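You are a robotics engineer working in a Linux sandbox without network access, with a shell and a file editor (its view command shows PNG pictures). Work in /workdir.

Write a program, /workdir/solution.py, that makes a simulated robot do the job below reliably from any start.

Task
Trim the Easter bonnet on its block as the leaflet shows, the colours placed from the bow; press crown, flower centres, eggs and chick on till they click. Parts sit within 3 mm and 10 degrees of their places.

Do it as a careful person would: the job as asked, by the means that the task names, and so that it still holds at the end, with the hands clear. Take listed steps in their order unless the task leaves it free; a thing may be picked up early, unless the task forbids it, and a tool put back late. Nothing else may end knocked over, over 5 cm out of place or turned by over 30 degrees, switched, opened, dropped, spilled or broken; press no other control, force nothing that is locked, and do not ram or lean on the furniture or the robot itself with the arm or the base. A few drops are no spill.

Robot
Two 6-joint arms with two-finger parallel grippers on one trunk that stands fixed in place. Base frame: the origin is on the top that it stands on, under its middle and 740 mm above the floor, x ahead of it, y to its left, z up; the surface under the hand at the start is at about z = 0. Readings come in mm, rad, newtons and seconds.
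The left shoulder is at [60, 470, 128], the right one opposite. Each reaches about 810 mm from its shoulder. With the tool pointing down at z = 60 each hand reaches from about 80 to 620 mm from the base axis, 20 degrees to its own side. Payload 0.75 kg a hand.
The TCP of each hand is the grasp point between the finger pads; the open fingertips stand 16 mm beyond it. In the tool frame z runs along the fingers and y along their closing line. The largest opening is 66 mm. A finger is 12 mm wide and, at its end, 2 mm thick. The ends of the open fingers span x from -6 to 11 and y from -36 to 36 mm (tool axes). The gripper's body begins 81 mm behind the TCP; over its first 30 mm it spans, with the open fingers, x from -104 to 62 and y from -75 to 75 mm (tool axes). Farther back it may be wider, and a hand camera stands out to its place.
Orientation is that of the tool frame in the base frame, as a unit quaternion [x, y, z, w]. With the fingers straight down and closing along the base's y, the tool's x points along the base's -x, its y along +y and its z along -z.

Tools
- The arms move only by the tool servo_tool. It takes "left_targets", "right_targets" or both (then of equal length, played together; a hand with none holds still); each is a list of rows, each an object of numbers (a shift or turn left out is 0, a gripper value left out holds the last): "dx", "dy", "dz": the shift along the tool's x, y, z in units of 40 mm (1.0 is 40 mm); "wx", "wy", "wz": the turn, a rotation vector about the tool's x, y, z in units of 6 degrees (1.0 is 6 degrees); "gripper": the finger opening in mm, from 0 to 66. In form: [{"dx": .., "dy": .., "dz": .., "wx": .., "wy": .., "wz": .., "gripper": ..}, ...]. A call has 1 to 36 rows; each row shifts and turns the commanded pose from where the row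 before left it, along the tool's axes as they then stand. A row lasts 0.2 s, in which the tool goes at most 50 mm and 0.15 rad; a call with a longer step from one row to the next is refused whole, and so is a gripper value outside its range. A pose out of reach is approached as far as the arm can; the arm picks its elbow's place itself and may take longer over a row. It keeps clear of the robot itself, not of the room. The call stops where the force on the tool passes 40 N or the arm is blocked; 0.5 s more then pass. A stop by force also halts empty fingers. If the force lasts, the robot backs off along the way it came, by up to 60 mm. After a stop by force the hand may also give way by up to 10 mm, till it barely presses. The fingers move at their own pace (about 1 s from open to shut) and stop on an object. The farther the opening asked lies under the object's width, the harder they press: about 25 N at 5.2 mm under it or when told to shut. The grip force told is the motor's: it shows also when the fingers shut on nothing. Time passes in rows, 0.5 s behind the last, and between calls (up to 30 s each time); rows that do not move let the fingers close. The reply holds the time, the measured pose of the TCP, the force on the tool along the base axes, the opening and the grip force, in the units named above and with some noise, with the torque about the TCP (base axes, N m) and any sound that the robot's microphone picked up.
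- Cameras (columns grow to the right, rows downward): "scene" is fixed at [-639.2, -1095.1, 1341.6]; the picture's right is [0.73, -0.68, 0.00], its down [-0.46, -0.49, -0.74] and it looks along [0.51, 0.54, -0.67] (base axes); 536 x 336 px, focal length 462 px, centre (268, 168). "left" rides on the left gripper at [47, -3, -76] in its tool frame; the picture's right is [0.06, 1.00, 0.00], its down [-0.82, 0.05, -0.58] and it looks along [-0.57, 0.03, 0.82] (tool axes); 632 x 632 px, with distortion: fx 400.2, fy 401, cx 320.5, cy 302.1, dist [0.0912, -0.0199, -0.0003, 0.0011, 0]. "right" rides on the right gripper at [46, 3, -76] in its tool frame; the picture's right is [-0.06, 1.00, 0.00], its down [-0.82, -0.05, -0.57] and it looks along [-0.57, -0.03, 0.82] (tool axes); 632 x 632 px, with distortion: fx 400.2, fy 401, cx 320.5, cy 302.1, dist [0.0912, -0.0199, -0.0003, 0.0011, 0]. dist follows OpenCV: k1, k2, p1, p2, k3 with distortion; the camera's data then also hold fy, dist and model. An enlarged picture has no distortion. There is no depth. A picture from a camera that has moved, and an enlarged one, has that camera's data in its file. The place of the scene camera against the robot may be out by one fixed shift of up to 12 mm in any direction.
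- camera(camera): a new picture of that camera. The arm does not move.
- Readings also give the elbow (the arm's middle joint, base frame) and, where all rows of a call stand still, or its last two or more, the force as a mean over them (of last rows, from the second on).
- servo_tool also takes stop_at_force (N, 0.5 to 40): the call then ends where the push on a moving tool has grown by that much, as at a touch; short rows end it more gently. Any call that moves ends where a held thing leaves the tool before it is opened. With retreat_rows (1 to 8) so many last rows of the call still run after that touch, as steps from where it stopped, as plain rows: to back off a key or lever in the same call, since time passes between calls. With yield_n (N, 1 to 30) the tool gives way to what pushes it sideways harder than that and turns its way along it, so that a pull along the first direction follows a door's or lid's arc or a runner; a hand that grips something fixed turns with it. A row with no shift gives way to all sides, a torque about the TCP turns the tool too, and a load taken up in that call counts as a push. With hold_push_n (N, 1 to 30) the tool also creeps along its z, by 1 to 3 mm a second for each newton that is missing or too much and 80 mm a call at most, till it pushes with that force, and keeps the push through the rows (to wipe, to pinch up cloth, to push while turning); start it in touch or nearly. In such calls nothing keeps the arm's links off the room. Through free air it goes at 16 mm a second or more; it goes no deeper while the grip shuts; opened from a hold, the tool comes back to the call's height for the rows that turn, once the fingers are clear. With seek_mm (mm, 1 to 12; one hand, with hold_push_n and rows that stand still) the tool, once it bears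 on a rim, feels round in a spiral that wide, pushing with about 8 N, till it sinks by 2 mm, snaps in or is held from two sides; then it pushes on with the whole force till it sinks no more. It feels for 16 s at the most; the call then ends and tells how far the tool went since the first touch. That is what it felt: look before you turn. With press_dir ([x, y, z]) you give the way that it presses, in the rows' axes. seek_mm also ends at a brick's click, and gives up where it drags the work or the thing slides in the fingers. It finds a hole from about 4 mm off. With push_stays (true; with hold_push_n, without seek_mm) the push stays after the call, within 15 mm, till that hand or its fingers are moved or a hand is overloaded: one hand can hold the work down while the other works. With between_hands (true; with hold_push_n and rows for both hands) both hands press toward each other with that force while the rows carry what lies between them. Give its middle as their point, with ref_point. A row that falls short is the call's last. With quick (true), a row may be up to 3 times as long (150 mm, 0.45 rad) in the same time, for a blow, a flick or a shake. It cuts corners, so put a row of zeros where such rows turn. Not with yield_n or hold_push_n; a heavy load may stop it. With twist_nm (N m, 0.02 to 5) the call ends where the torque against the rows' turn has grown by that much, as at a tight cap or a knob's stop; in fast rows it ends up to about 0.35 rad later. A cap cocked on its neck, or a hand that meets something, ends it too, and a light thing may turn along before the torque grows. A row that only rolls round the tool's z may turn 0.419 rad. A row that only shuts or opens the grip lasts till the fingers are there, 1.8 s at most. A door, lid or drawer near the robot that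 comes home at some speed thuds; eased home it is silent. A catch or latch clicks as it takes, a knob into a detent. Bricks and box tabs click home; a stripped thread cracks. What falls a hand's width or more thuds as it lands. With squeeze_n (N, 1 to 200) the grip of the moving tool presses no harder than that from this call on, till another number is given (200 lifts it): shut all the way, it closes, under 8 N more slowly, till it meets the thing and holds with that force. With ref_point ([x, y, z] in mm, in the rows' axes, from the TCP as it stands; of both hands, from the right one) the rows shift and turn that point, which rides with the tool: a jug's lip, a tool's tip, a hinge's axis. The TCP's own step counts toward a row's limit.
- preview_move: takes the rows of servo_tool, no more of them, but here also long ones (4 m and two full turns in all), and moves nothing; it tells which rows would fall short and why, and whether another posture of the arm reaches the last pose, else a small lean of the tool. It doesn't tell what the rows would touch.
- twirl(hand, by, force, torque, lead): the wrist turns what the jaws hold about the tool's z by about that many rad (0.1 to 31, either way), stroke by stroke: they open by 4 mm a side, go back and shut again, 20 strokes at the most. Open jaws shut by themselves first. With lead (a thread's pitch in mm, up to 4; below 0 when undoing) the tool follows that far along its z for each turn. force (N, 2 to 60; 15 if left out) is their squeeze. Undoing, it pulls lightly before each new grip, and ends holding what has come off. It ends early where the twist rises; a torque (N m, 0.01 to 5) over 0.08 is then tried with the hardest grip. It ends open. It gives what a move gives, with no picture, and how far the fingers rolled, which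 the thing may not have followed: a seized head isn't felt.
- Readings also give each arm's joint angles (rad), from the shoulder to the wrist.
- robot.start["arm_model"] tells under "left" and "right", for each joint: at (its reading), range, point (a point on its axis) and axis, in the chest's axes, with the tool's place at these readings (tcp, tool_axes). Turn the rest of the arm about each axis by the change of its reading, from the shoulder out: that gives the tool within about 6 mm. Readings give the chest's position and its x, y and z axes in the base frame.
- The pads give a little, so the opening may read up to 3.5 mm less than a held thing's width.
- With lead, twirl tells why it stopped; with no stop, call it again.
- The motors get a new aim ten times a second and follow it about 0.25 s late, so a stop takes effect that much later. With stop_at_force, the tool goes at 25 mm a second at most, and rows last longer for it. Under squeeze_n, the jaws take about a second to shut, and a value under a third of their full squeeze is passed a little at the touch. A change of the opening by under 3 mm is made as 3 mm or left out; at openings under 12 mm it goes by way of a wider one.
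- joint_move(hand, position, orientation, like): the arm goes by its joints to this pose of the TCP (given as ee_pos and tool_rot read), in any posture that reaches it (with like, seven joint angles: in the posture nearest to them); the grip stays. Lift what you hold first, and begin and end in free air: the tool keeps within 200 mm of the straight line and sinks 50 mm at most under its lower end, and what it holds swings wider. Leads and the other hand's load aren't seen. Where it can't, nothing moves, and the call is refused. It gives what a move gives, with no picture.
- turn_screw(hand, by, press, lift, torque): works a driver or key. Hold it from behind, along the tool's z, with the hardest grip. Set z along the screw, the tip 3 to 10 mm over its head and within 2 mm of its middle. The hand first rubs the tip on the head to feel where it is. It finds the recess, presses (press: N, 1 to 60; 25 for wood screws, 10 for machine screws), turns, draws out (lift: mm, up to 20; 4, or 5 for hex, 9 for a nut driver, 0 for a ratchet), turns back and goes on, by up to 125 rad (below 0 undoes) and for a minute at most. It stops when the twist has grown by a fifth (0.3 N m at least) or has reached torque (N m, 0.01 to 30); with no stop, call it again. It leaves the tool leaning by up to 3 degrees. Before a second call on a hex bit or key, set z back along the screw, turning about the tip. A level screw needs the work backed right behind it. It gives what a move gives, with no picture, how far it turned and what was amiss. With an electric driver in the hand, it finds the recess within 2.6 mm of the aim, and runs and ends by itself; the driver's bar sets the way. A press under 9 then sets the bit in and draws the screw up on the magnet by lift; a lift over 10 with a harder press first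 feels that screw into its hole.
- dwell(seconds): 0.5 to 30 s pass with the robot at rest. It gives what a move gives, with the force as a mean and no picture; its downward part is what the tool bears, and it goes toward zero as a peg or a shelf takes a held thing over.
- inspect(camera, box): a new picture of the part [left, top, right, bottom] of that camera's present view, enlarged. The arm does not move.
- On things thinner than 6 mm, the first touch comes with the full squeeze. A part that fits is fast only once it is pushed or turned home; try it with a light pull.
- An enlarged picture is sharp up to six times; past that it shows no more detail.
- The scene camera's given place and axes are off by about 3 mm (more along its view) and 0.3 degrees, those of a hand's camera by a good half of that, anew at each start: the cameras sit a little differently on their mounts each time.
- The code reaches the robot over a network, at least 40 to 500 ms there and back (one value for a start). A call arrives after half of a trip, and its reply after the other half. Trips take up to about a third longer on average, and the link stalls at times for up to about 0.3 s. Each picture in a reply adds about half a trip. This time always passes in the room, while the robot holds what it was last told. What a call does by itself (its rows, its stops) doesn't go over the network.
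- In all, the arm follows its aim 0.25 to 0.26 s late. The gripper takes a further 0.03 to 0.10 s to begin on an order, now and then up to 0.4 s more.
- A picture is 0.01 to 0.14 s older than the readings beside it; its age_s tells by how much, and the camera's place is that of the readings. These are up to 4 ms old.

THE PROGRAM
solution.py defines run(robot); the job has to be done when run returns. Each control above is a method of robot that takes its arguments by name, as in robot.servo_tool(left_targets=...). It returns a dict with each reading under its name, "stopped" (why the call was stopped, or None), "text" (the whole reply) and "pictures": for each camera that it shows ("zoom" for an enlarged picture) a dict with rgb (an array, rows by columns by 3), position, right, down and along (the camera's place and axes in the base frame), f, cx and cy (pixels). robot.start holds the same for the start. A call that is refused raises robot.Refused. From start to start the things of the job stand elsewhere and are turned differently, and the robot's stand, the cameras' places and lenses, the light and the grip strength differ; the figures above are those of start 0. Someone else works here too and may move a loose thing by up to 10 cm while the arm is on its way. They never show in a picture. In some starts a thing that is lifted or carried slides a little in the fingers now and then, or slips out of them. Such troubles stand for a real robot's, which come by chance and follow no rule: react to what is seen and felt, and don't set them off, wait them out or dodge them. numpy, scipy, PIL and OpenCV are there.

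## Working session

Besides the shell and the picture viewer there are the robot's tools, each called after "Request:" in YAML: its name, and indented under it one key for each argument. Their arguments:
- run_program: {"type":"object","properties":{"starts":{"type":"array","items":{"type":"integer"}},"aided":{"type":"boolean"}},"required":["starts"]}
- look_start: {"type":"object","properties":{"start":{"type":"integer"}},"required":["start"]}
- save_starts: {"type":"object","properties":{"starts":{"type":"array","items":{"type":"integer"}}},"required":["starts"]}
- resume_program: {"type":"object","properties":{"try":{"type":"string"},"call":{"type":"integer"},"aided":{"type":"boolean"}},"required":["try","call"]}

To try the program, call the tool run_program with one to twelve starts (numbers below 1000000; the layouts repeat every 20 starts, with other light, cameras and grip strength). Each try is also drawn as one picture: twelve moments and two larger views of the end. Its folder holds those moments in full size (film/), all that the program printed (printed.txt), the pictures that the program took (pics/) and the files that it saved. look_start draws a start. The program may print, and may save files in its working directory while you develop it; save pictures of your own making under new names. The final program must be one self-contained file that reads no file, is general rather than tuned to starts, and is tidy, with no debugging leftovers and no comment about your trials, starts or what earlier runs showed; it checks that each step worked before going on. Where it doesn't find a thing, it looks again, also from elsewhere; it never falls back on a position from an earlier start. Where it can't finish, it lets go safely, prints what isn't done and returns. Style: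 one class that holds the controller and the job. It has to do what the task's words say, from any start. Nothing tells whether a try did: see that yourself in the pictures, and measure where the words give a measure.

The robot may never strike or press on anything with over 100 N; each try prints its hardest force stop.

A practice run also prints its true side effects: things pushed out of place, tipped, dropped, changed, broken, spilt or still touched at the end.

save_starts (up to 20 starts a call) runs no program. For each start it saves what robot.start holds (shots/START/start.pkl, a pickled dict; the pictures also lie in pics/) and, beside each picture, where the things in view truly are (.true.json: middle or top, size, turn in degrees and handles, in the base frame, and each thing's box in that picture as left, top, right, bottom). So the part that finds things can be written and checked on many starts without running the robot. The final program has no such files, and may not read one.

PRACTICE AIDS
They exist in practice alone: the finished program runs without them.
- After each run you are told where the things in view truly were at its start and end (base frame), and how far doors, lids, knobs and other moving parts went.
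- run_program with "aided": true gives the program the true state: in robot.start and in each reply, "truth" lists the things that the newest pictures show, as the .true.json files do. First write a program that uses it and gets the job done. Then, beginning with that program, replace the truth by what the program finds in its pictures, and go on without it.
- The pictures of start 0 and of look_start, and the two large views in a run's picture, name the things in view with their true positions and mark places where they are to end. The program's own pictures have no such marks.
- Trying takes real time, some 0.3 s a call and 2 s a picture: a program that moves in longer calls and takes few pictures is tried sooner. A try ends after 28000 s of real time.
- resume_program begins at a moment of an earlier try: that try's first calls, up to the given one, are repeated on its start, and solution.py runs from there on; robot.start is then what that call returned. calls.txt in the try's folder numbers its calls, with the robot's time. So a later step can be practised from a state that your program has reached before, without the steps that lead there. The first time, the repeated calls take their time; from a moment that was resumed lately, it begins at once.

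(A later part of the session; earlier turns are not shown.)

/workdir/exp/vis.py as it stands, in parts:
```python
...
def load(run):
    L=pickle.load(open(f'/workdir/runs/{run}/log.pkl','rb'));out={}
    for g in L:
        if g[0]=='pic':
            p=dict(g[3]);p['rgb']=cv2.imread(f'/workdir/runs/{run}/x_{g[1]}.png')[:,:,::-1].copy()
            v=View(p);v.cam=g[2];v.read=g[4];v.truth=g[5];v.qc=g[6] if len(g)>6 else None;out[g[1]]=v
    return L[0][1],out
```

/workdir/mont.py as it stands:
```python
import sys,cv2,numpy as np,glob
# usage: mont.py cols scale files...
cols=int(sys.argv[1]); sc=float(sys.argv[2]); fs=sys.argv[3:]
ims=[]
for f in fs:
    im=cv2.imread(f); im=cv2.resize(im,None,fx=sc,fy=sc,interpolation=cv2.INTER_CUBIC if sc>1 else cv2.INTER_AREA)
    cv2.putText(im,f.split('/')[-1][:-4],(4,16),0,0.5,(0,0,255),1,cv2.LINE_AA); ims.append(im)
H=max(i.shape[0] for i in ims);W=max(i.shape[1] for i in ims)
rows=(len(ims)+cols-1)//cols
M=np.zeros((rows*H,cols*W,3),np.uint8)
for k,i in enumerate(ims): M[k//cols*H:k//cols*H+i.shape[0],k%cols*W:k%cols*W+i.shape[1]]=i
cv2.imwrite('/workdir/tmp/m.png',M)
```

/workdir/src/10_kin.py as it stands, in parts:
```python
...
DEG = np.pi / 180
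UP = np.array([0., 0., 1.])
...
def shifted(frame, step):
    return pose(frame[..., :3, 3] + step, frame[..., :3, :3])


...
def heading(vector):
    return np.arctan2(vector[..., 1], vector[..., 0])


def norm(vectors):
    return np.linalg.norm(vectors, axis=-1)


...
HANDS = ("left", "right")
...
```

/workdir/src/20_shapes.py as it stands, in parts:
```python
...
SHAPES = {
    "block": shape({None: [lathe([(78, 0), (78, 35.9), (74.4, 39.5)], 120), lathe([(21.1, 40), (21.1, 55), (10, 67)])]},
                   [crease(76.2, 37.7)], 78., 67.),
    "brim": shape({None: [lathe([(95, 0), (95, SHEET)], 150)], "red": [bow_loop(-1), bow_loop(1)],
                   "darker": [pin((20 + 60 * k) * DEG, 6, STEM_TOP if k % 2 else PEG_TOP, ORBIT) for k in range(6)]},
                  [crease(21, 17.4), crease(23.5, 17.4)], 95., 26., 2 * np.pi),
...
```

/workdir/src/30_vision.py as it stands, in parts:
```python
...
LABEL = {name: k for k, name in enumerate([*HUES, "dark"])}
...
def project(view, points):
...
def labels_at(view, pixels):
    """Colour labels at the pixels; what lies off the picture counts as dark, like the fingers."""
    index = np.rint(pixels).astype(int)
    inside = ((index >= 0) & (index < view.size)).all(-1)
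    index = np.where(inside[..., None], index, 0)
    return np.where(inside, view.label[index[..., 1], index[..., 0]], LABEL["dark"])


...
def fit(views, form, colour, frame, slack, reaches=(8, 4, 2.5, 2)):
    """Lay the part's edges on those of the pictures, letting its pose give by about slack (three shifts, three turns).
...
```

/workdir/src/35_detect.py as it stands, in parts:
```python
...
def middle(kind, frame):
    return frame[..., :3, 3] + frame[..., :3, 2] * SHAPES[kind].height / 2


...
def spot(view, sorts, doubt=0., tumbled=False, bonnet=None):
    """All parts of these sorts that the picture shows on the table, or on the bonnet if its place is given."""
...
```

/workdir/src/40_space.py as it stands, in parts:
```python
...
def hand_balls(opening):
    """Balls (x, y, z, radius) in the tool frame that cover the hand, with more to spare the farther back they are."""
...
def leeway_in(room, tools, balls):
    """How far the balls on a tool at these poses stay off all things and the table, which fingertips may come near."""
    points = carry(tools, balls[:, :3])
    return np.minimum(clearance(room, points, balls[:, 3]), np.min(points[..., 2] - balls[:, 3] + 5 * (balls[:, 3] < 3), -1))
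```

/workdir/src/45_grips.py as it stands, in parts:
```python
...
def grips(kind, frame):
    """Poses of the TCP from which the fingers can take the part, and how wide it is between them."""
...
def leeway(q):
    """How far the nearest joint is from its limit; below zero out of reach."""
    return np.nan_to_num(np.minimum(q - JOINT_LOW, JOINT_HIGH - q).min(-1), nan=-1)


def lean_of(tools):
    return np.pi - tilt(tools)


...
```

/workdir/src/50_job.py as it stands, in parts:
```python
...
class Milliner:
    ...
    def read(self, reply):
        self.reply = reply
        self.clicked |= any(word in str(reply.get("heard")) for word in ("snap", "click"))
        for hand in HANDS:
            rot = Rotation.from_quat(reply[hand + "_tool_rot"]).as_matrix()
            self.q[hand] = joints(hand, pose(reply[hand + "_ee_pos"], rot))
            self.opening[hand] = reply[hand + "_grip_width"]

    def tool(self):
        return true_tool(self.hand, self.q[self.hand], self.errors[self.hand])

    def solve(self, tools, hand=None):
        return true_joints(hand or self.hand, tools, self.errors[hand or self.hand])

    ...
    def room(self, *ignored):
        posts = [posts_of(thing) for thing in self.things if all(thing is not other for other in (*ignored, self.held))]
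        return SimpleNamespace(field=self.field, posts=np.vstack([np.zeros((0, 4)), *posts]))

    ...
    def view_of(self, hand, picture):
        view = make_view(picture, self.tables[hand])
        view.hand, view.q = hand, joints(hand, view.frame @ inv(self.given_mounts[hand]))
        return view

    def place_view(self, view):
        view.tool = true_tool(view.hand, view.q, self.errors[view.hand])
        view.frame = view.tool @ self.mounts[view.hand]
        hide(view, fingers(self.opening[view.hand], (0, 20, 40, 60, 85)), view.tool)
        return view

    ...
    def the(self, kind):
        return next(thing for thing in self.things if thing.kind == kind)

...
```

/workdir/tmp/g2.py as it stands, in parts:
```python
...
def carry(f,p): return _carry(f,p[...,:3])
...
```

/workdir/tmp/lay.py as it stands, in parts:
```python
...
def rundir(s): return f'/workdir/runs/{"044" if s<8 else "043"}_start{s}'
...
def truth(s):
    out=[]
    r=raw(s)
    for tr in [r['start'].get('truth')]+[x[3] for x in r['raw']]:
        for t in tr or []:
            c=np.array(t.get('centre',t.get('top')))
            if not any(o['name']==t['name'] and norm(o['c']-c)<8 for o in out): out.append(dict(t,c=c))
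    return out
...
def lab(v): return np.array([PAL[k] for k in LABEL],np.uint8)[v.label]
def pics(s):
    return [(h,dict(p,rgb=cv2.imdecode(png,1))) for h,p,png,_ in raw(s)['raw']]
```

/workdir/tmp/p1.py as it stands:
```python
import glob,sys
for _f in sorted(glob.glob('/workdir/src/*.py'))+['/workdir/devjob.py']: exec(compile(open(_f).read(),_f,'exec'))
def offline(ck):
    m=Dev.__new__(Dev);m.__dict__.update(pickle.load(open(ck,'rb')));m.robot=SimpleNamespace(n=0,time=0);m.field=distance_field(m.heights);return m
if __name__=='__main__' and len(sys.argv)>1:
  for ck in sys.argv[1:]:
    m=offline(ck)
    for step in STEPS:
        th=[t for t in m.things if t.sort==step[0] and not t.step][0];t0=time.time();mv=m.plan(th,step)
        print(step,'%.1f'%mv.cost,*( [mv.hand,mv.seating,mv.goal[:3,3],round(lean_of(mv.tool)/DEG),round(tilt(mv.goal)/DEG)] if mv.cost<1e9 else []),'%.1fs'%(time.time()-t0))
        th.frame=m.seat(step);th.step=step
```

```bash
cd /workdir && cat > tmp/a.py <<'E'
__name__='x';exec(open('/workdir/tmp/lay.py').read())
files=[]
for s,p in ((0,(236,-435)),(4,(525,-98)),(8,(527,153)),(18,(474,-46)),(2,(537,-34)),(12,(482,57))):
    m=offline(rundir(s)+'/ck_54.pkl');th=min(m.things,key=lambda t:norm(middle(t.kind,t.frame)[:2]-p))
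    tools,w=grips(th.kind,th.frame);room=m.room(th);print('start',s,th.sort,middle(th.kind,th.frame),th.frame[:3,2])
    rows=[]
    for hand in HANDS:
        q=m.solve(tools,hand);sp=np.minimum(leeway(q),leeway(m.solve(shifted(tools,UP*60),hand)))
        for k in np.flatnonzero(sp>-0.05):
            b=hand_balls(min(w[k]+8,66));fr=[leeway_in(room,tools[k],x[None]) for x in b];j=np.argmin(fr)
            rows.append((fr[j],hand,sp[k],w[k],round(lean_of(tools[k])/DEG),tools[k][:3,1],b[j],carry(tools[k],b[None,j,:3])[0]))
    for r in sorted(rows,key=lambda r:-r[0])[:3]: print('   ',*[np.round(x,2) if not isinstance(x,str) else x for x in r])
    best=None
    for h,pc in pics(s):
        m.opening[h]=66;v=m.place_view(m.view_of(h,pc));c=middle(th.kind,th.frame);u=project(v,c[None])[0];d=norm(c-v.frame[:3,3])
        if labels_at(v,u[None])[0]!=LABEL['dark'] and (u>50).all() and (u<580).all() and (best is None or d<best[0]): best=(d,pc,u.astype(int))
    d,pc,u=best;cv2.imwrite(f'tmp/c{s}.png',pc['rgb'][u[1]-50:u[1]+50,u[0]-50:u[0]+50,::-1])
E
python tmp/a.py; python mont.py 6 3 tmp/c{0,4,8,18,2,12}.png
```

```text
start 0 ('leaf', 'green') [ 236.46 -434.6     6.52] [-0.01 -0.    1.  ]
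    -6.6 right 0.39 60.0 23 [0.99 0.11 0.01] [-16. -53. -52.  18.] [ 182.65 -434.05   75.88]
    -7.72 right 0.4 60.0 23 [-0.99 -0.11 -0.01] [ 18.  53. -52.  18.] [ 182.11 -429.11   73.77]
    -8.13 right 0.33 60.0 0 [0.99 0.11 0.01] [ 18. -53. -52.  18.] [ 181.8  -426.28   73.19]
start 4 ('centre', 'gold') [525.2  -98.04   7.98] [-0.16  0.98 -0.13]
    -8.65 right 0.19 24.0 14 [-0.16  0.98 -0.13] [10.73 22.58  6.    0.88] [513.18 -76.64  10.44]
    -9.57 right 0.27 24.0 14 [ 0.16 -0.98  0.13] [ -5.32 -22.58   6.     0.88] [511.27 -77.01  10.03]
    -9.63 right 0.38 24.0 24 [-0.16  0.98 -0.13] [10.73 22.58  6.    0.88] [512.35 -77.     8.76]
start 8 ('centre', 'gold') [527.11 152.7    7.03] [-0.63 -0.77 -0.08]
    -11.65 left 0.3 16.0 0 [-0.78  0.63  0.  ] [ 9.52 15.98 12.    0.4 ] [510.05 157.05   7.9 ]
    -11.65 left 0.31 16.0 12 [-0.78  0.63  0.  ] [ 9.52 15.98 12.    0.4 ] [509.99 156.99   6.67]
    -11.65 left 0.31 16.0 0 [ 0.78 -0.63  0.  ] [ -3.02 -15.98  12.     0.4 ] [509.47 156.35   7.9 ]
start 18 ('centre', 'gold') [474.43 -45.79  16.68] [-0.28 -0.96  0.09]
    -10.48 left 0.33 24.0 56 [ 0.28  0.96 -0.09] [  8.5 -16.   17.    0. ] [470.42 -61.81  11.97]
    -10.48 right 0.27 24.0 56 [ 0.28  0.96 -0.09] [  8.5 -16.   17.    0. ] [470.42 -61.81  11.97]
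    -10.52 left 0.35 24.0 46 [ 0.28  0.96 -0.09] [  8.5 -16.   17.    0. ] [469.38 -61.51  11.96]
start 2 ('centre', 'gold') [537.46 -34.02   6.98] [-0.08  1.   -0.01]
    -1.25 right 0.27 24.0 34 [-0.08  1.   -0.01] [ -1.1 -17.8  17.    0. ] [545.08 -51.27   6.5 ]
    -1.25 right 0.31 24.0 41 [-0.08  1.   -0.01] [ -1.1 -17.8  17.    0. ] [545.11 -51.26   7.26]
    -1.32 right 0.01 24.0 23 [-0.08  1.   -0.01] [ -3.02 -16.55  12.     0.4 ] [544.55 -50.02  10.66]
start 12 ('centre', 'gold') [482.35  56.74   7.1 ] [-0.21  0.98 -0.04]
    -1.25 left 0.4 24.0 34 [-0.21  0.98 -0.04] [ -1.1 -17.8  17.    0. ] [492.22  40.66   7.15]
    -1.28 left 0.38 24.0 23 [ 0.21 -0.98  0.04] [ 9.52 19.98 12.    0.4 ] [491.42  38.41  11.05]
    -3.65 left 0.32 24.0 12 [ 0.21 -0.98  0.04] [ 14.59  30.85 -13.     2.4 ] [493.82  28.76  35.95]
```

View /workdir/tmp/m.png

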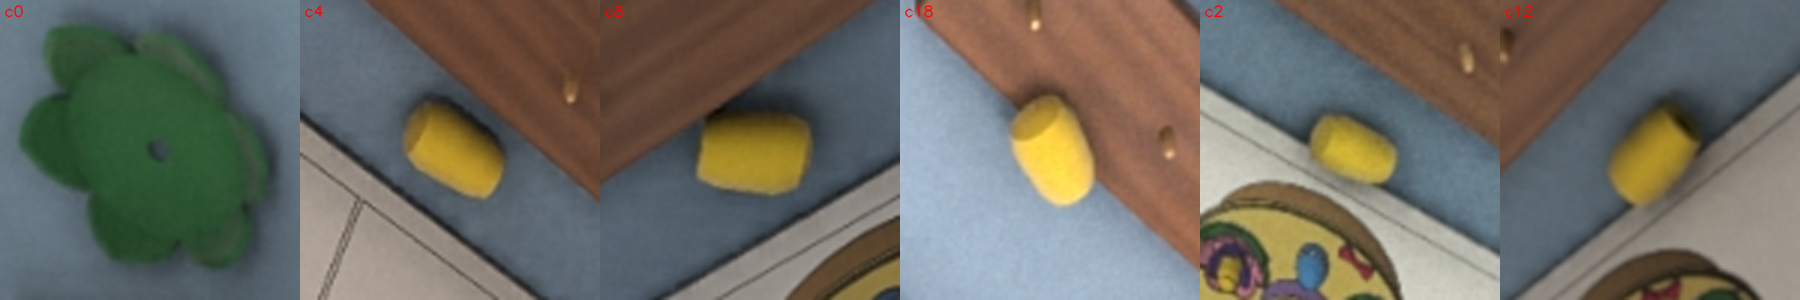

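```bash
cd /workdir && awk -F'[][ ]' '$2>=443 && $2<=456' runs/042_start3/printed.txt | cut -c1-170; echo; awk -F'[][ ]' '$2>=548 && $2<=590' runs/042_start3/printed.txt | cut -c1-170; echo; awk -F'[][ ]' '$2>=707 && $2<=745' runs/042_start3/printed.txt | cut -c1-170; grep -A12 "FAILED (('large" runs/042_start2/printed.txt | cut -c1-200
```

```text
[443 863s l] found ('small', 'white') 0.5 3 [ 536.43 -171.18    9.7 ] 49.24
[443 863s l] plan [inf inf]
[443 863s l] move (('small', 'pink'), 320) ('small', 'pink') 1.62 True 0.28 [157.73 -65.38   0.28]
[445 870s l] refit small [0.1  0.07] [-1.17  0.03  0.7   0.24 -0.21 -3.21] 1.0 0
[448 885s r] refit small [0.93 0.93] [ 0.11 -0.56  0.2   0.17 -0.6  -0.72] 1.0 0
[448 885s r] move (('small', 'pink'), 320) ('small', 'pink') 1.93 True 0.27 [157.85 -65.94   0.48]
[451 900s l] refit small [0.15 0.12] [-1.49 -0.6   0.87 -0.01  0.12 -0.51] 1.0 0
[454 914s r] refit small [0.93 0.93] [ 0.05  0.14 -0.28 -0.05  0.07 -0.03] 1.0 0
[454 914s r] move (('small', 'pink'), 320) ('small', 'pink') 1.92 True 0.24 [157.89 -65.8    0.2 ]

[548 1244s r] bonnet 0.95 60.0 [ 0.51  1.31  0.07 -0.26  0.1   0.09] 40.13
[548 1244s r] seat centre 0.76 1.0 [ 0.42 -0.57  2.59 -0.99 -0.96  2.76]
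[548 1244s r] seated True True
[548 1244s r] checkpoint 
[548 1244s r] plan [  inf   inf 20.33 20.77 20.93]
[548 1244s r] plan [  inf 15.96]
[551 1262s l] refit centre [0.07 0.06] [-0.78  0.   -1.46  0.37 -0.13  1.69] 1.0 85
[566 1308s r] found ('centre', 'gold') 0.56 3 [433.73 270.92   6.8 ] 84.25
[566 1308s r] plan [  inf 15.77]
[566 1308s r] move (('centre', 'gold'), 200) ('centre', 'gold') 15.77 False 34.0 [433.73 270.92   6.8 ]
[570 1326s l] refit centre [0. 0.] [-1.59 -2.05 -0.08 -0.02 -0.    0.07] 1.0 84
[572 1331s l] refit centre [0.07 0.06] [-0.09  0.73 -2.12  0.28 -0.79  2.85] 1.0 84
[587 1377s r] found ('centre', 'gold') 0.58 3 [433.53 270.7    7.02] 84.0
[587 1377s r] plan [  inf   inf 20.33 20.77 20.93]
[587 1377s r] plan [  inf 15.58]

[707 1727s r] MISHAP the gold centre is nowhere to be seen None [ 416.04 -177.26  261.58]
[708 1730s r] plan [  inf   inf 20.26 20.65 20.81]
[708 1730s r] plan [inf inf inf inf inf]
[711 1746s l] refit centre [0.32 0.2  0.33 0.29] [ 20.53  12.65   2.69 -16.91  17.83 174.35] 0.99 91
[711 1746s l] plan [  inf 13.46]
[711 1746s l] move (('centre', 'gold'), 320) ('centre', 'gold') 13.46 False 34.0 [502.6  355.89   8.97]
[714 1760s l] refit centre [0. 0.] [-0.39 -0.92 -0.02 -0.03  0.06 -0.25] 1.0 91
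[717 1771s l] refit centre [0.31 0.22 0.34 0.14] [ -20.49  -12.53   -1.84   12.89  -16.12 -174.37] 1.0 89
[717 1771s l] plan [  inf   inf 19.51 19.91 20.12]
[717 1771s l] plan [inf inf inf inf inf]
[719 1782s l] refit centre [0.28 0.2  0.26 0.24] [-0.7   0.48  1.79 -1.7   0.05  0.21] 1.0 90
[732 1823s l] found ('centre', 'gold') 0.44 3 [501.84 356.93   9.21] 100.05
[732 1823s l] plan [  inf 18.45]
[732 1823s l] move (('centre', 'gold'), 320) ('centre', 'gold') 18.45 False 56.0 [501.84 356.93   9.21]
[734 1835s l] refit centre [0.54 0.64] [-3.11 -5.48  2.73 -0.24  0.66 -2.41] 0.81 99
[741 1850s l] MISHAP stopped in row 9 (left hand): the force on the tool passed its limit at 40 N (the readings are from after the stop); the commanded pose is now the me
[742 1852s l] plan [  inf 15.86]
[742 1852s l] plan [inf inf inf inf inf]
[744 1867s l] refit centre [0.07 0.34 0.07 0.31] [-16.71  14.71  -4.69 -12.59  -2.97  79.4 ] 0.89 89
[744 1867s l] plan [  inf   inf 19.6  19.98 19.92]
[744 1867s l] move (('centre', 'gold'), 320) ('centre', 'gold') 19.6 False 0.0 [482.02 366.16   7.25]
FAILED (('large', 'lilac'), 200) ening, **options)
           ~~~~~~~~~^^^^^^^^^^^^^^^^^^^^^^^^^^^^^^^^^^^^^^^^^^^^^^^^^^^^^^^^^^^^^^^^^^^^^^^^^^^^^^^^^^^^^^^^^^^^^^^^^^^^^^^
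  File "solution.py", line 1033, in play
    self.read(self.robot.servo_tool(**{hand + "_targets": rows}, **options))
              ~~~~~~~~~~~~~~~~~~~~~^^^^^^^^^^^^^^^^^^^^^^^^^^^^^^^^^^^^^^^^
  File "solution.py", line 1582, in call
    r=getattr(s.robot,name)(**kw);s.n+=1;s.time=r.get('time_s',s.time)
           ~~~~~~~~~~~~^^
Refused: row 1 steps farther than a row can; nothing moved
```

```bash
cd /workdir && awk -F'[][ ]' '$2>=791 && $2<=832' runs/042_start2/printed.txt | cut -c1-170; echo;  awk -F'[][ ]' '$2>=982 && $2<=1090' runs/042_start0/printed.txt | cut -c1-170; grep -h "\] seat " runs/042_start0/printed.txt
```

```text
[791 1645s r] plan [  inf   inf 30.74 30.19   inf]
[791 1645s r] move (('centre', 'gold'), 200) ('centre', 'gold') 2.21 True 1.81 [217.26 -64.76   2.69]
[791 1645s r] route 362 311
[793 1654s r] refit centre [0.84 0.89 0.8  0.57] [ 0.37  1.2  -3.87 -2.37  0.54 26.84] 1.0 0
[798 1666s r] settled 3 [ 0.25 -0.83 -0.65]
[799 1666s r] refit centre [0.88 0.91] [ 0.07 -0.32 -0.77  0.14 -0.15  0.17] 1.0 0
[803 1671s r] refit centre [0.89 0.89] [ 0.15 -0.12  0.24 -0.04  0.07 -0.01] 1.0 0
[804 1672s r] gripped centre -0.07 15.2 22.5 [1.3  0.94 1.59]
[806 1675s r] hold 0.94 0.95 [-0.32 -0.08 -0.6   0.03  0.04 -0.22] 15.2
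[808 1680s r] hold 0.93 0.96 [ 0.13  0.05 -0.06 -0.1   0.28  0.12] 15.2
[808 1680s r] bonnet 0.93 50.0 [ 0.45 -0.87 -0.78  0.16  0.23 -0.13] 39.57
[811 1684s r] hold 0.94 0.97 [-0.05 -0.01 -0.08  0.04 -0.18 -0.25] 15.2
[811 1684s r] bonnet 0.68 59.0 [ 0.11  0.07  0.35  0.01  0.33 -0.06] 39.92
[814 1690s r] settled 1 [ 0.05 -0.08  1.34]
[817 1692s r] searched
[817 1692s r] hold 0.75 1.0 [ -9.82   0.07  -7.12   0.03 -42.63   0.92] 15.2
[817 1692s r] entered [  8.61  -4.72   7.62 -16.12 -39.73  -2.97] [5.1, 8.6, 1.4]
[818 1695s r] plan [  inf 10.32]
[820 1704s r] searched
[820 1704s r] hold 0.54 0.95 [-0.61  0.12 -0.08 -0.16 -6.45 -1.05] 15.2
[824 1710s r] put 0.65 [ 2.5   7.33  0.56  1.71 -0.96 -0.25]
[827 1716s r] plan [  inf   inf 30.73 28.56   inf]
[827 1716s r] move (('centre', 'gold'), 200) ('centre', 'gold') 2.23 True 2.37 [142.9  -80.8    1.59]
[829 1725s r] refit centre [0.3  0.92 0.37 0.63] [-7.2   3.05  5.1  21.77 86.74  1.55] 1.0 90
[829 1725s r] plan [  inf 13.39]
[829 1725s r] plan [  inf   inf 30.73 28.56   inf]
[831 1741s r] refit centre [0.9  0.89 0.53 0.61] [ 0.08 -0.98 -0.18  2.39 -2.9   0.23] 1.0 87
[831 1741s r] plan [  inf 13.13]
[831 1741s r] move (('centre', 'gold'), 200) ('centre', 'gold') 13.13 False 41.0 [135.78 -78.73   6.5 ]

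[982 1952s l] move (('chick', 'gold'), None) ('chick', 'gold') 2.03 True 0.12 [412.15 194.55   0.39]
[984 1958s l] refit chick [0.75 0.71] [-0.57  2.48  3.78  0.48  0.2   3.07] 1.0 1
[987 1964s l] settled 1 [-0.42 -0.46 -0.81]
[988 1964s l] refit chick [0.79 0.77] [ 0.1   1.27  0.02  0.62 -0.11  0.44] 0.83 1
[993 1974s l] settled 3 [ 0.41 -0.18  0.2 ]
[994 1974s l] refit chick [0.82 0.82] [-0.38  0.15  0.3   0.52 -0.02  1.19] 0.79 2
[997 1979s l] refit chick [0.61 0.55] [ 0.62 -1.74 -3.23 -0.6  -0.3  -0.44] 1.0 1
[998 1982s l] gripped chick 0.07 20.7 2.7 [ 1.28 -0.7   1.43]
[1000 1984s l] hold 0.8 0.97 [-1.59 -0.04 -0.74  0.52 -1.6  -1.17] 21.3
[1003 1996s l] hold 0.84 0.98 [-0.04  0.01 -0.63  0.01 -1.   -0.69] 21.3
[1003 1996s l] bonnet 0.95 59.0 [ 0.15  0.41 -0.18 -0.13 -0.17  0.98] 40.34
[1006 2000s l] hold 0.81 0.97 [ 0.06 -0.05 -0.12  0.01  0.07 -0.7 ] 21.3
[1006 2000s l] bonnet 0.93 128.0 [ 0.03 -0.03  0.02  0.    0.01 -1.17] 40.37
[1010 2008s l] settled 2 [-0.51 -0.12 -0.81]
[1013 2010s l] hold 0.82 0.97 [ 1.   -0.28  0.12  0.58  3.36  1.37] 21.6
[1013 2010s l] entered [ 1.23 -0.93  0.4  -1.57 -3.46 -1.39] [1.2, -5.0, 2.6]
[1014 2012s l] lowered 7.29 [ 0.26 -0.7   7.29 -2.56 -4.01 -1.4 ] [2.0, -5.0, 11.0]
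[1017 2017s l] hold 0.85 0.98 [-1.89  0.2   0.41 -0.42 -4.88  0.24] 22.0
[1017 2017s l] bonnet 0.95 58.0 [-0.15 -0.44 -0.12 -0.25  0.21  0.31] 40.24
[1020 2020s l] hold 0.81 0.98 [ 0.1   0.1  -0.13 -0.28  0.17 -0.04] 22.0
[1020 2020s l] bonnet 0.92 129.0 [ 0.42  0.08  0.07 -0.08  0.27  0.16] 40.32
[1023 2026s l] settled 1 [-0.14  0.19 -0.19]
[1025 2027s l] hold 0.84 0.98 [ 0.01 -0.   -0.1  -0.04 -0.12  0.73] 22.1
[1025 2027s l] entered [-0.13 -0.25  0.01 -0.21  0.08 -1.06] [2.9, -7.6, 1.9]
[1026 2029s l] lowered 7.38 [ 0.13 -0.44  7.38 -0.8  -0.35 -1.11] [-0.8, -0.7, 7.0]
[1029 2034s l] hold 0.83 0.98 [-0.23  0.23  0.18 -0.42 -0.4  -1.26] 22.4
[1029 2034s l] bonnet 0.95 60.0 [-0.58  0.09  0.1  -0.09 -0.52 -1.17] 40.41
[1032 2038s l] hold 0.82 0.98 [ 0.02  0.05 -0.14 -0.19 -0.1  -0.64] 22.4
[1032 2038s l] bonnet 0.7 98.0 [-0.23  0.28 -0.53  0.26  0.2   0.95] 39.89
[1035 2043s l] settled 1 [-0.17  0.18  0.33]
[1038 2046s l] hold 0.84 0.98 [ 0.45 -0.17 -0.29  0.26  0.95  0.37] 22.4
[1038 2046s l] entered [ 0.87 -0.82  0.76 -0.78 -1.22 -0.65] [2.3, -4.6, 2.5]
[1039 2048s l] lowered 7.83 [ 0.73 -0.55  7.83 -1.65 -1.8  -0.83] [1.1, -4.0, 10.3]
[1042 2052s l] hold 0.84 0.98 [-0.97  0.41  0.31 -1.04 -2.33 -0.31] 22.8
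[1042 2052s l] bonnet 0.95 59.0 [ 0.22  0.3   0.28 -0.05 -0.14 -0.13] 40.17
[1045 2055s l] hold 0.85 0.98 [ 0.02 -0.04 -0.01 -0.04  0.07 -0.11] 22.8
[1045 2055s l] bonnet 0.92 129.0 [ 0.26 -0.46  0.17  0.45  0.12 -0.06] 40.34
[1049 2063s l] settled 2 [-0.16  0.33 -1.87]
[1052 2066s l] hold 0.82 0.98 [ 0.2  -0.04 -0.35 -0.19 -0.01  0.39] 22.8
[1052 2066s l] entered [ 0.16 -0.04 -0.76 -0.09  0.32 -0.96] [4.0, -7.4, 3.0]
[1053 2067s l] lowered 7.24 [ 0.52 -0.39  7.24 -0.91 -0.04 -1.03] [2.1, -6.0, 9.2]
[1056 2072s l] hold 0.94 0.98 [-0.55  0.1   0.4   0.06 -0.96  0.25] 23.0
[1056 2072s l] bonnet 0.95 59.0 [-0.21  0.88  0.15 -0.65 -0.04  0.27] 40.49
[1059 2075s l] hold 0.89 0.98 [-0.01 -0.07  0.07  0.12  0.18 -0.29] 23.0
[1059 2075s l] bonnet 0.93 132.0 [ 0.21 -0.55 -0.04  0.6   0.26 -0.07] 40.45
[1068 2095s l] settled 6 [ 0.06  1.01 -2.14]
[1071 2097s l] hold 0.82 0.98 [ 1.32  0.11 -0.3  -0.41  3.32 -0.29] 23.1
[1071 2097s l] entered [ 0.19 -0.52  0.44 -2.23 -2.77 -0.02] [3.8, -7.7, 1.0]
[1072 2099s l] lowered 6.92 [-0.47 -0.3   6.92 -2.9  -3.04 -0.07] [2.4, -6.2, 7.9]
[1074 2101s l] press [-0.29  0.4  -0.89] [0.1, 0.1, 7.6]
[1075 2102s l] press [-0.19  0.3  -1.08] [0.5, -3.8, 11.9]
[1076 2103s l] press [-0.22  0.37 -1.08] [1.0, -1.7, 13.0]
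[1077 2104s l] press [-0.24  0.25 -1.11] [0.1, -1.2, 14.8]
[1078 2105s l] press [-0.14  0.25 -1.17] [0.3, 0.1, 17.2]
[1079 2106s l] press [-0.05  0.33 -2.04] [-1.2, 2.8, 17.9]
[1083 2112s l] bonnet 0.88 83.0 [-0.53 -0.32  0.01 -0.18 -0.3  -0.03] 40.46
[1083 2112s l] seat chick 0.71 0.99 [-0.06  0.19  3.35  0.17 -1.3   1.49]
[1083 2112s l] seated True True
[1083 2112s l] checkpoint 
[124 264s l] seat crown 0.87 0.99 [-0.05 -0.21  0.26  0.04  0.13  0.02]
[155 311s l] seat band 0.65 0.69 [-0.52  0.31 -0.06  0.27  1.43 -0.99]
[188 371s r] seat leaf 0.92 0.98 [ 0.08  0.34  1.04  0.04 -0.14 -0.46]
[221 425s r] seat leaf 0.94 0.98 [ 0.56 -0.18  1.2   0.1   0.01  0.26]
[250 473s r] seat large 0.97 0.97 [ 0.55  0.18  2.76  0.12 -0.04 -0.08]
[280 516s r] seat large 0.97 0.98 [-0.08 -0.71  2.68  0.15  0.01  0.27]
[312 566s r] seat large 0.89 0.85 [ 0.66 -0.5  -0.82 -0.24 -0.2   0.03]
[355 644s r] seat small 0.84 0.74 [ 0.27 -0.54  4.   -0.    0.24 -0.34]
[387 698s r] seat small 0.96 0.96 [ 0.67 -0.26  4.27  0.1   0.19 -0.85]
[469 892s r] seat centre 0.71 0.88 [ 0.17 -0.27  4.46 -0.67 -0.25  1.24]
[548 1062s r] seat centre 0.71 1.0 [ 0.27 -0.52  3.69 -0.74 -0.63 -0.16]
[631 1232s l] seat centre 0.9 0.88 [ 0.08  0.04  4.49 -0.16  0.18  0.7 ]
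[729 1444s r] seat egg 0.93 0.96 [ 2.42 -0.24 -1.59 -1.38 -2.1  -2.17]
[924 1845s l] seat egg 0.96 0.94 [ 2.14 -0.32 -2.66  1.77 -0.65 -2.34]
[957 1900s l] seat nest 0.89 0.99 [-0.46  1.    3.34  0.2   0.75  0.61]
[1083 2112s l] seat chick 0.71 0.99 [-0.06  0.19  3.35  0.17 -1.3   1.49]
```

```bash
cd /workdir && cat > tmp/a.py <<'E'
__name__='x';exec(open('/workdir/tmp/lay.py').read())
for n in (958,959,984,988,997,1000,1071,1083):
    f=f'runs/042_start0/v_{n}.pkl'
    if not os.path.exists(f): continue
    d=pickle.load(open(f,'rb'));rgb=cv2.imdecode(d['png'],1)
    m=offline('runs/042_start0/ck_957.pkl');m.opening=d['opening'];v=m.place_view(m.view_of(d['hand'],dict(d['pic'],rgb=rgb)))
    ch=[t for t in d['things'] if t.kind=='chick'][0];fr=v.tool@d['held'].hold if d['held'] else ch.frame
    u=project(v,middle('chick',fr)[None])[0].astype(int);u=np.clip(u,80,550)
    sl=(slice(u[1]-80,u[1]+80),slice(u[0]-80,u[0]+80))
    cv2.imwrite(f'tmp/x{n}a.png',rgb[sl][:,:,::-1]);cv2.imwrite(f'tmp/x{n}b.png',lab(v)[sl])
    print(n,[ (t['centre'],t['yaw'],t['tilt']) for t in d['truth'] if 'chick' in t['name'] or 'brim' in t['name']],heading(fr[:3,0])/DEG,heading(m.the('brim').frame[:3,0])/DEG)
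E
python tmp/a.py; python mont.py 7 1.7 tmp/x{959,984,988,997,1000,1071,1083}a.png tmp/x{959,984,988,997,1000,1071,1083}b.png
```

```text
959 [([254.0, -26.0, 53.0], -121.0, 0), ([378.0, 415.0, 12.0], -18.0, 96)] 33.39660339263265 149.32031110840455
984 [([254.0, -26.0, 53.0], -121.0, 0), ([401.0, 192.0, 20.0], 5.0, 0)] -90.41922243637181 149.32031110840455
988 [([254.0, -26.0, 53.0], -121.0, 0), ([401.0, 192.0, 20.0], 5.0, 0)] -87.33571742390353 149.32031110840455
997 [([254.0, -26.0, 53.0], -121.0, 0), ([401.0, 192.0, 20.0], 5.0, 0)] -85.69606669505418 149.32031110840455
1000 [([254.0, -26.0, 53.0], -121.0, 0), ([405.0, 191.0, 51.0], 5.0, 0)] -86.24109355811085 149.32031110840455
1071 [([254.0, -25.0, 53.0], -121.0, 0), ([253.0, -24.0, 105.0], -121.0, 4)] 149.1316242535813 149.32031110840455
1083 [([254.0, -26.0, 53.0], -121.0, 0), ([254.0, -26.0, 103.0], -111.0, 0)] 149.1938650455042 149.32031110840455
```

View /workdir/tmp/m.png

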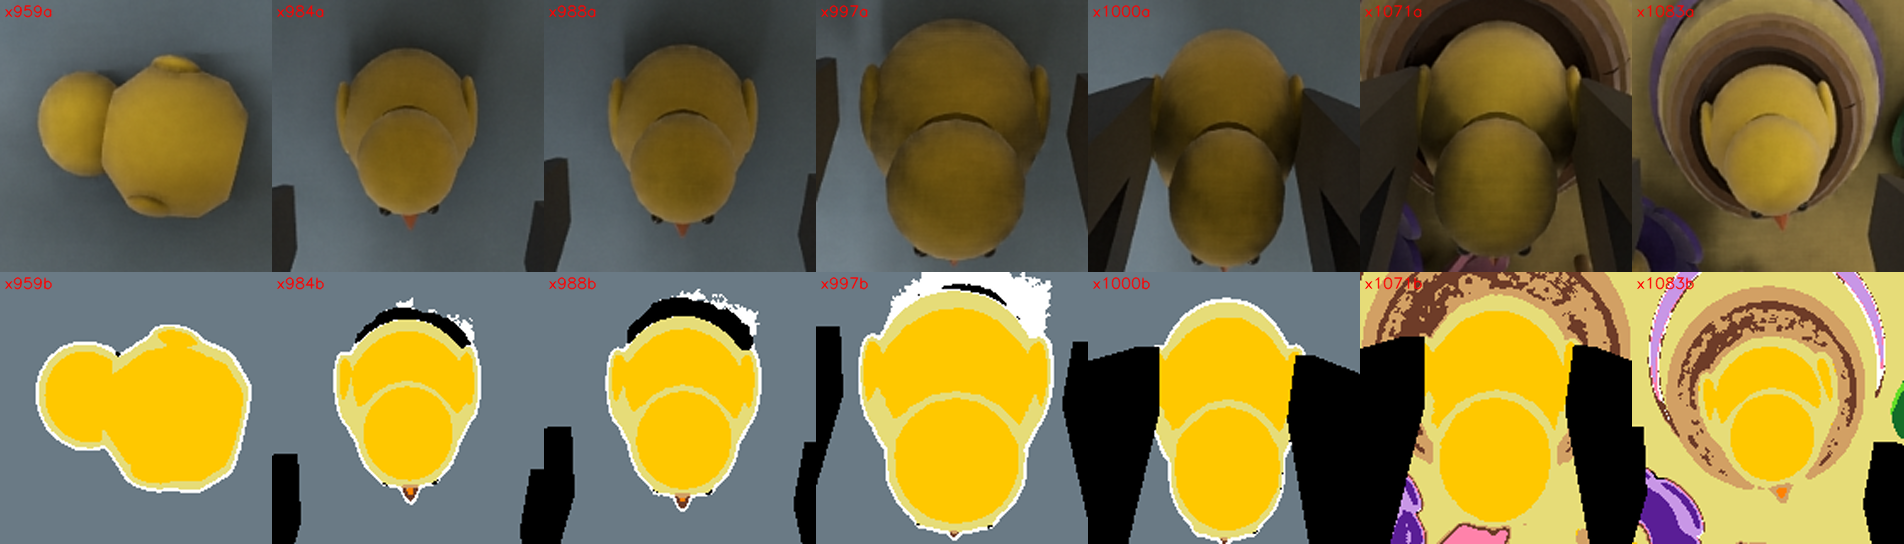

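```bash
cd /workdir && cat > tmp/a.py <<'E'
__name__='x';exec(open('/workdir/tmp/lay.py').read())
s=15;m=offline(rundir(s)+'/ck_54.pkl');T=truth(s);print([(t['c'],t['tilt']) for t in T if 'centre' in t['name']],[middle(t.kind,t.frame) for t in m.things if t.kind=='centre'])
c=np.array([437.,12,8]);fs=[]
for k,(h,pc) in enumerate(pics(s)):
    m.opening[h]=66;v=m.place_view(m.view_of(h,pc));u=project(v,c[None])[0].astype(int)
    if labels_at(v,u[None])[0]!=LABEL['dark'] and (u>40).all() and (u<590).all():
        sl=(slice(u[1]-40,u[1]+40),slice(u[0]-40,u[0]+40));cv2.imwrite(f'tmp/y{k}.png',np.vstack([pc['rgb'][sl][:,:,::-1],lab(v)[sl]]));fs.append(f'tmp/y{k}.png')
        print(k,[(f.sort[0],middle(f.sort[0],f.frame),round(f.quality,2)) for f in spot(v,[('centre','gold')]) if norm(middle('centre',f.frame)-c)<30])
os.system('python mont.py 10 2.2 '+' '.join(fs))
# beak
m=offline('runs/042_start0/ck_957.pkl');A=[];B=[]
for n in (984,988,994):
    d=pickle.load(open(f'runs/042_start0/v_{n}.pkl','rb'));rgb=cv2.imdecode(d['png'],1);m.opening=d['opening'];v=m.place_view(m.view_of(d['hand'],dict(d['pic'],rgb=rgb)))
    ch=[t for t in d['things'] if t.kind=='chick'][0];f=fit([v],SHAPES['chick'],'gold',ch.frame,[5,5,3,.01,.01,.1]).frame
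    for x in (11,13,15,17):
        print(n,x,[list(LABEL)[l] for l in labels_at(v,project(v,carry(f,np.array([[x,0,z] for z in (28,30,32,34.)]))))])
E
python tmp/a.py
```

```text
[(array([ 416., -119.,    8.]), 87)] [array([ 417.17, -115.68,    7.12]), array([ 539.03, -323.77,    6.82])]
1 []
2 []
4 []
11 []
13 [('centre', array([431.1 ,   5.88,   8.46]), np.float64(0.7))]
14 [('centre', array([433.58,   3.19,   6.35]), np.float64(0.39))]
16 []
23 [('centre', array([431.53,   6.29,   7.25]), np.float64(0.77))]
984 11 ['gold', 'gold', 'straw', 'wood']
984 13 ['straw', 'brown', 'brown', 'white']
984 15 ['brown', 'white', 'table', 'table']
984 17 ['table', 'table', 'table', 'table']
988 11 ['gold', 'gold', 'straw', 'wood']
988 13 ['straw', 'wood', 'brown', 'brown']
988 15 ['brown', 'brown', 'table', 'table']
988 17 ['table', 'table', 'table', 'table']
994 11 ['gold', 'gold', 'straw', 'wood']
994 13 ['straw', 'wood', 'orange', 'brown']
994 15 ['orange', 'brown', 'white', 'table']
994 17 ['white', 'table', 'table', 'table']
```

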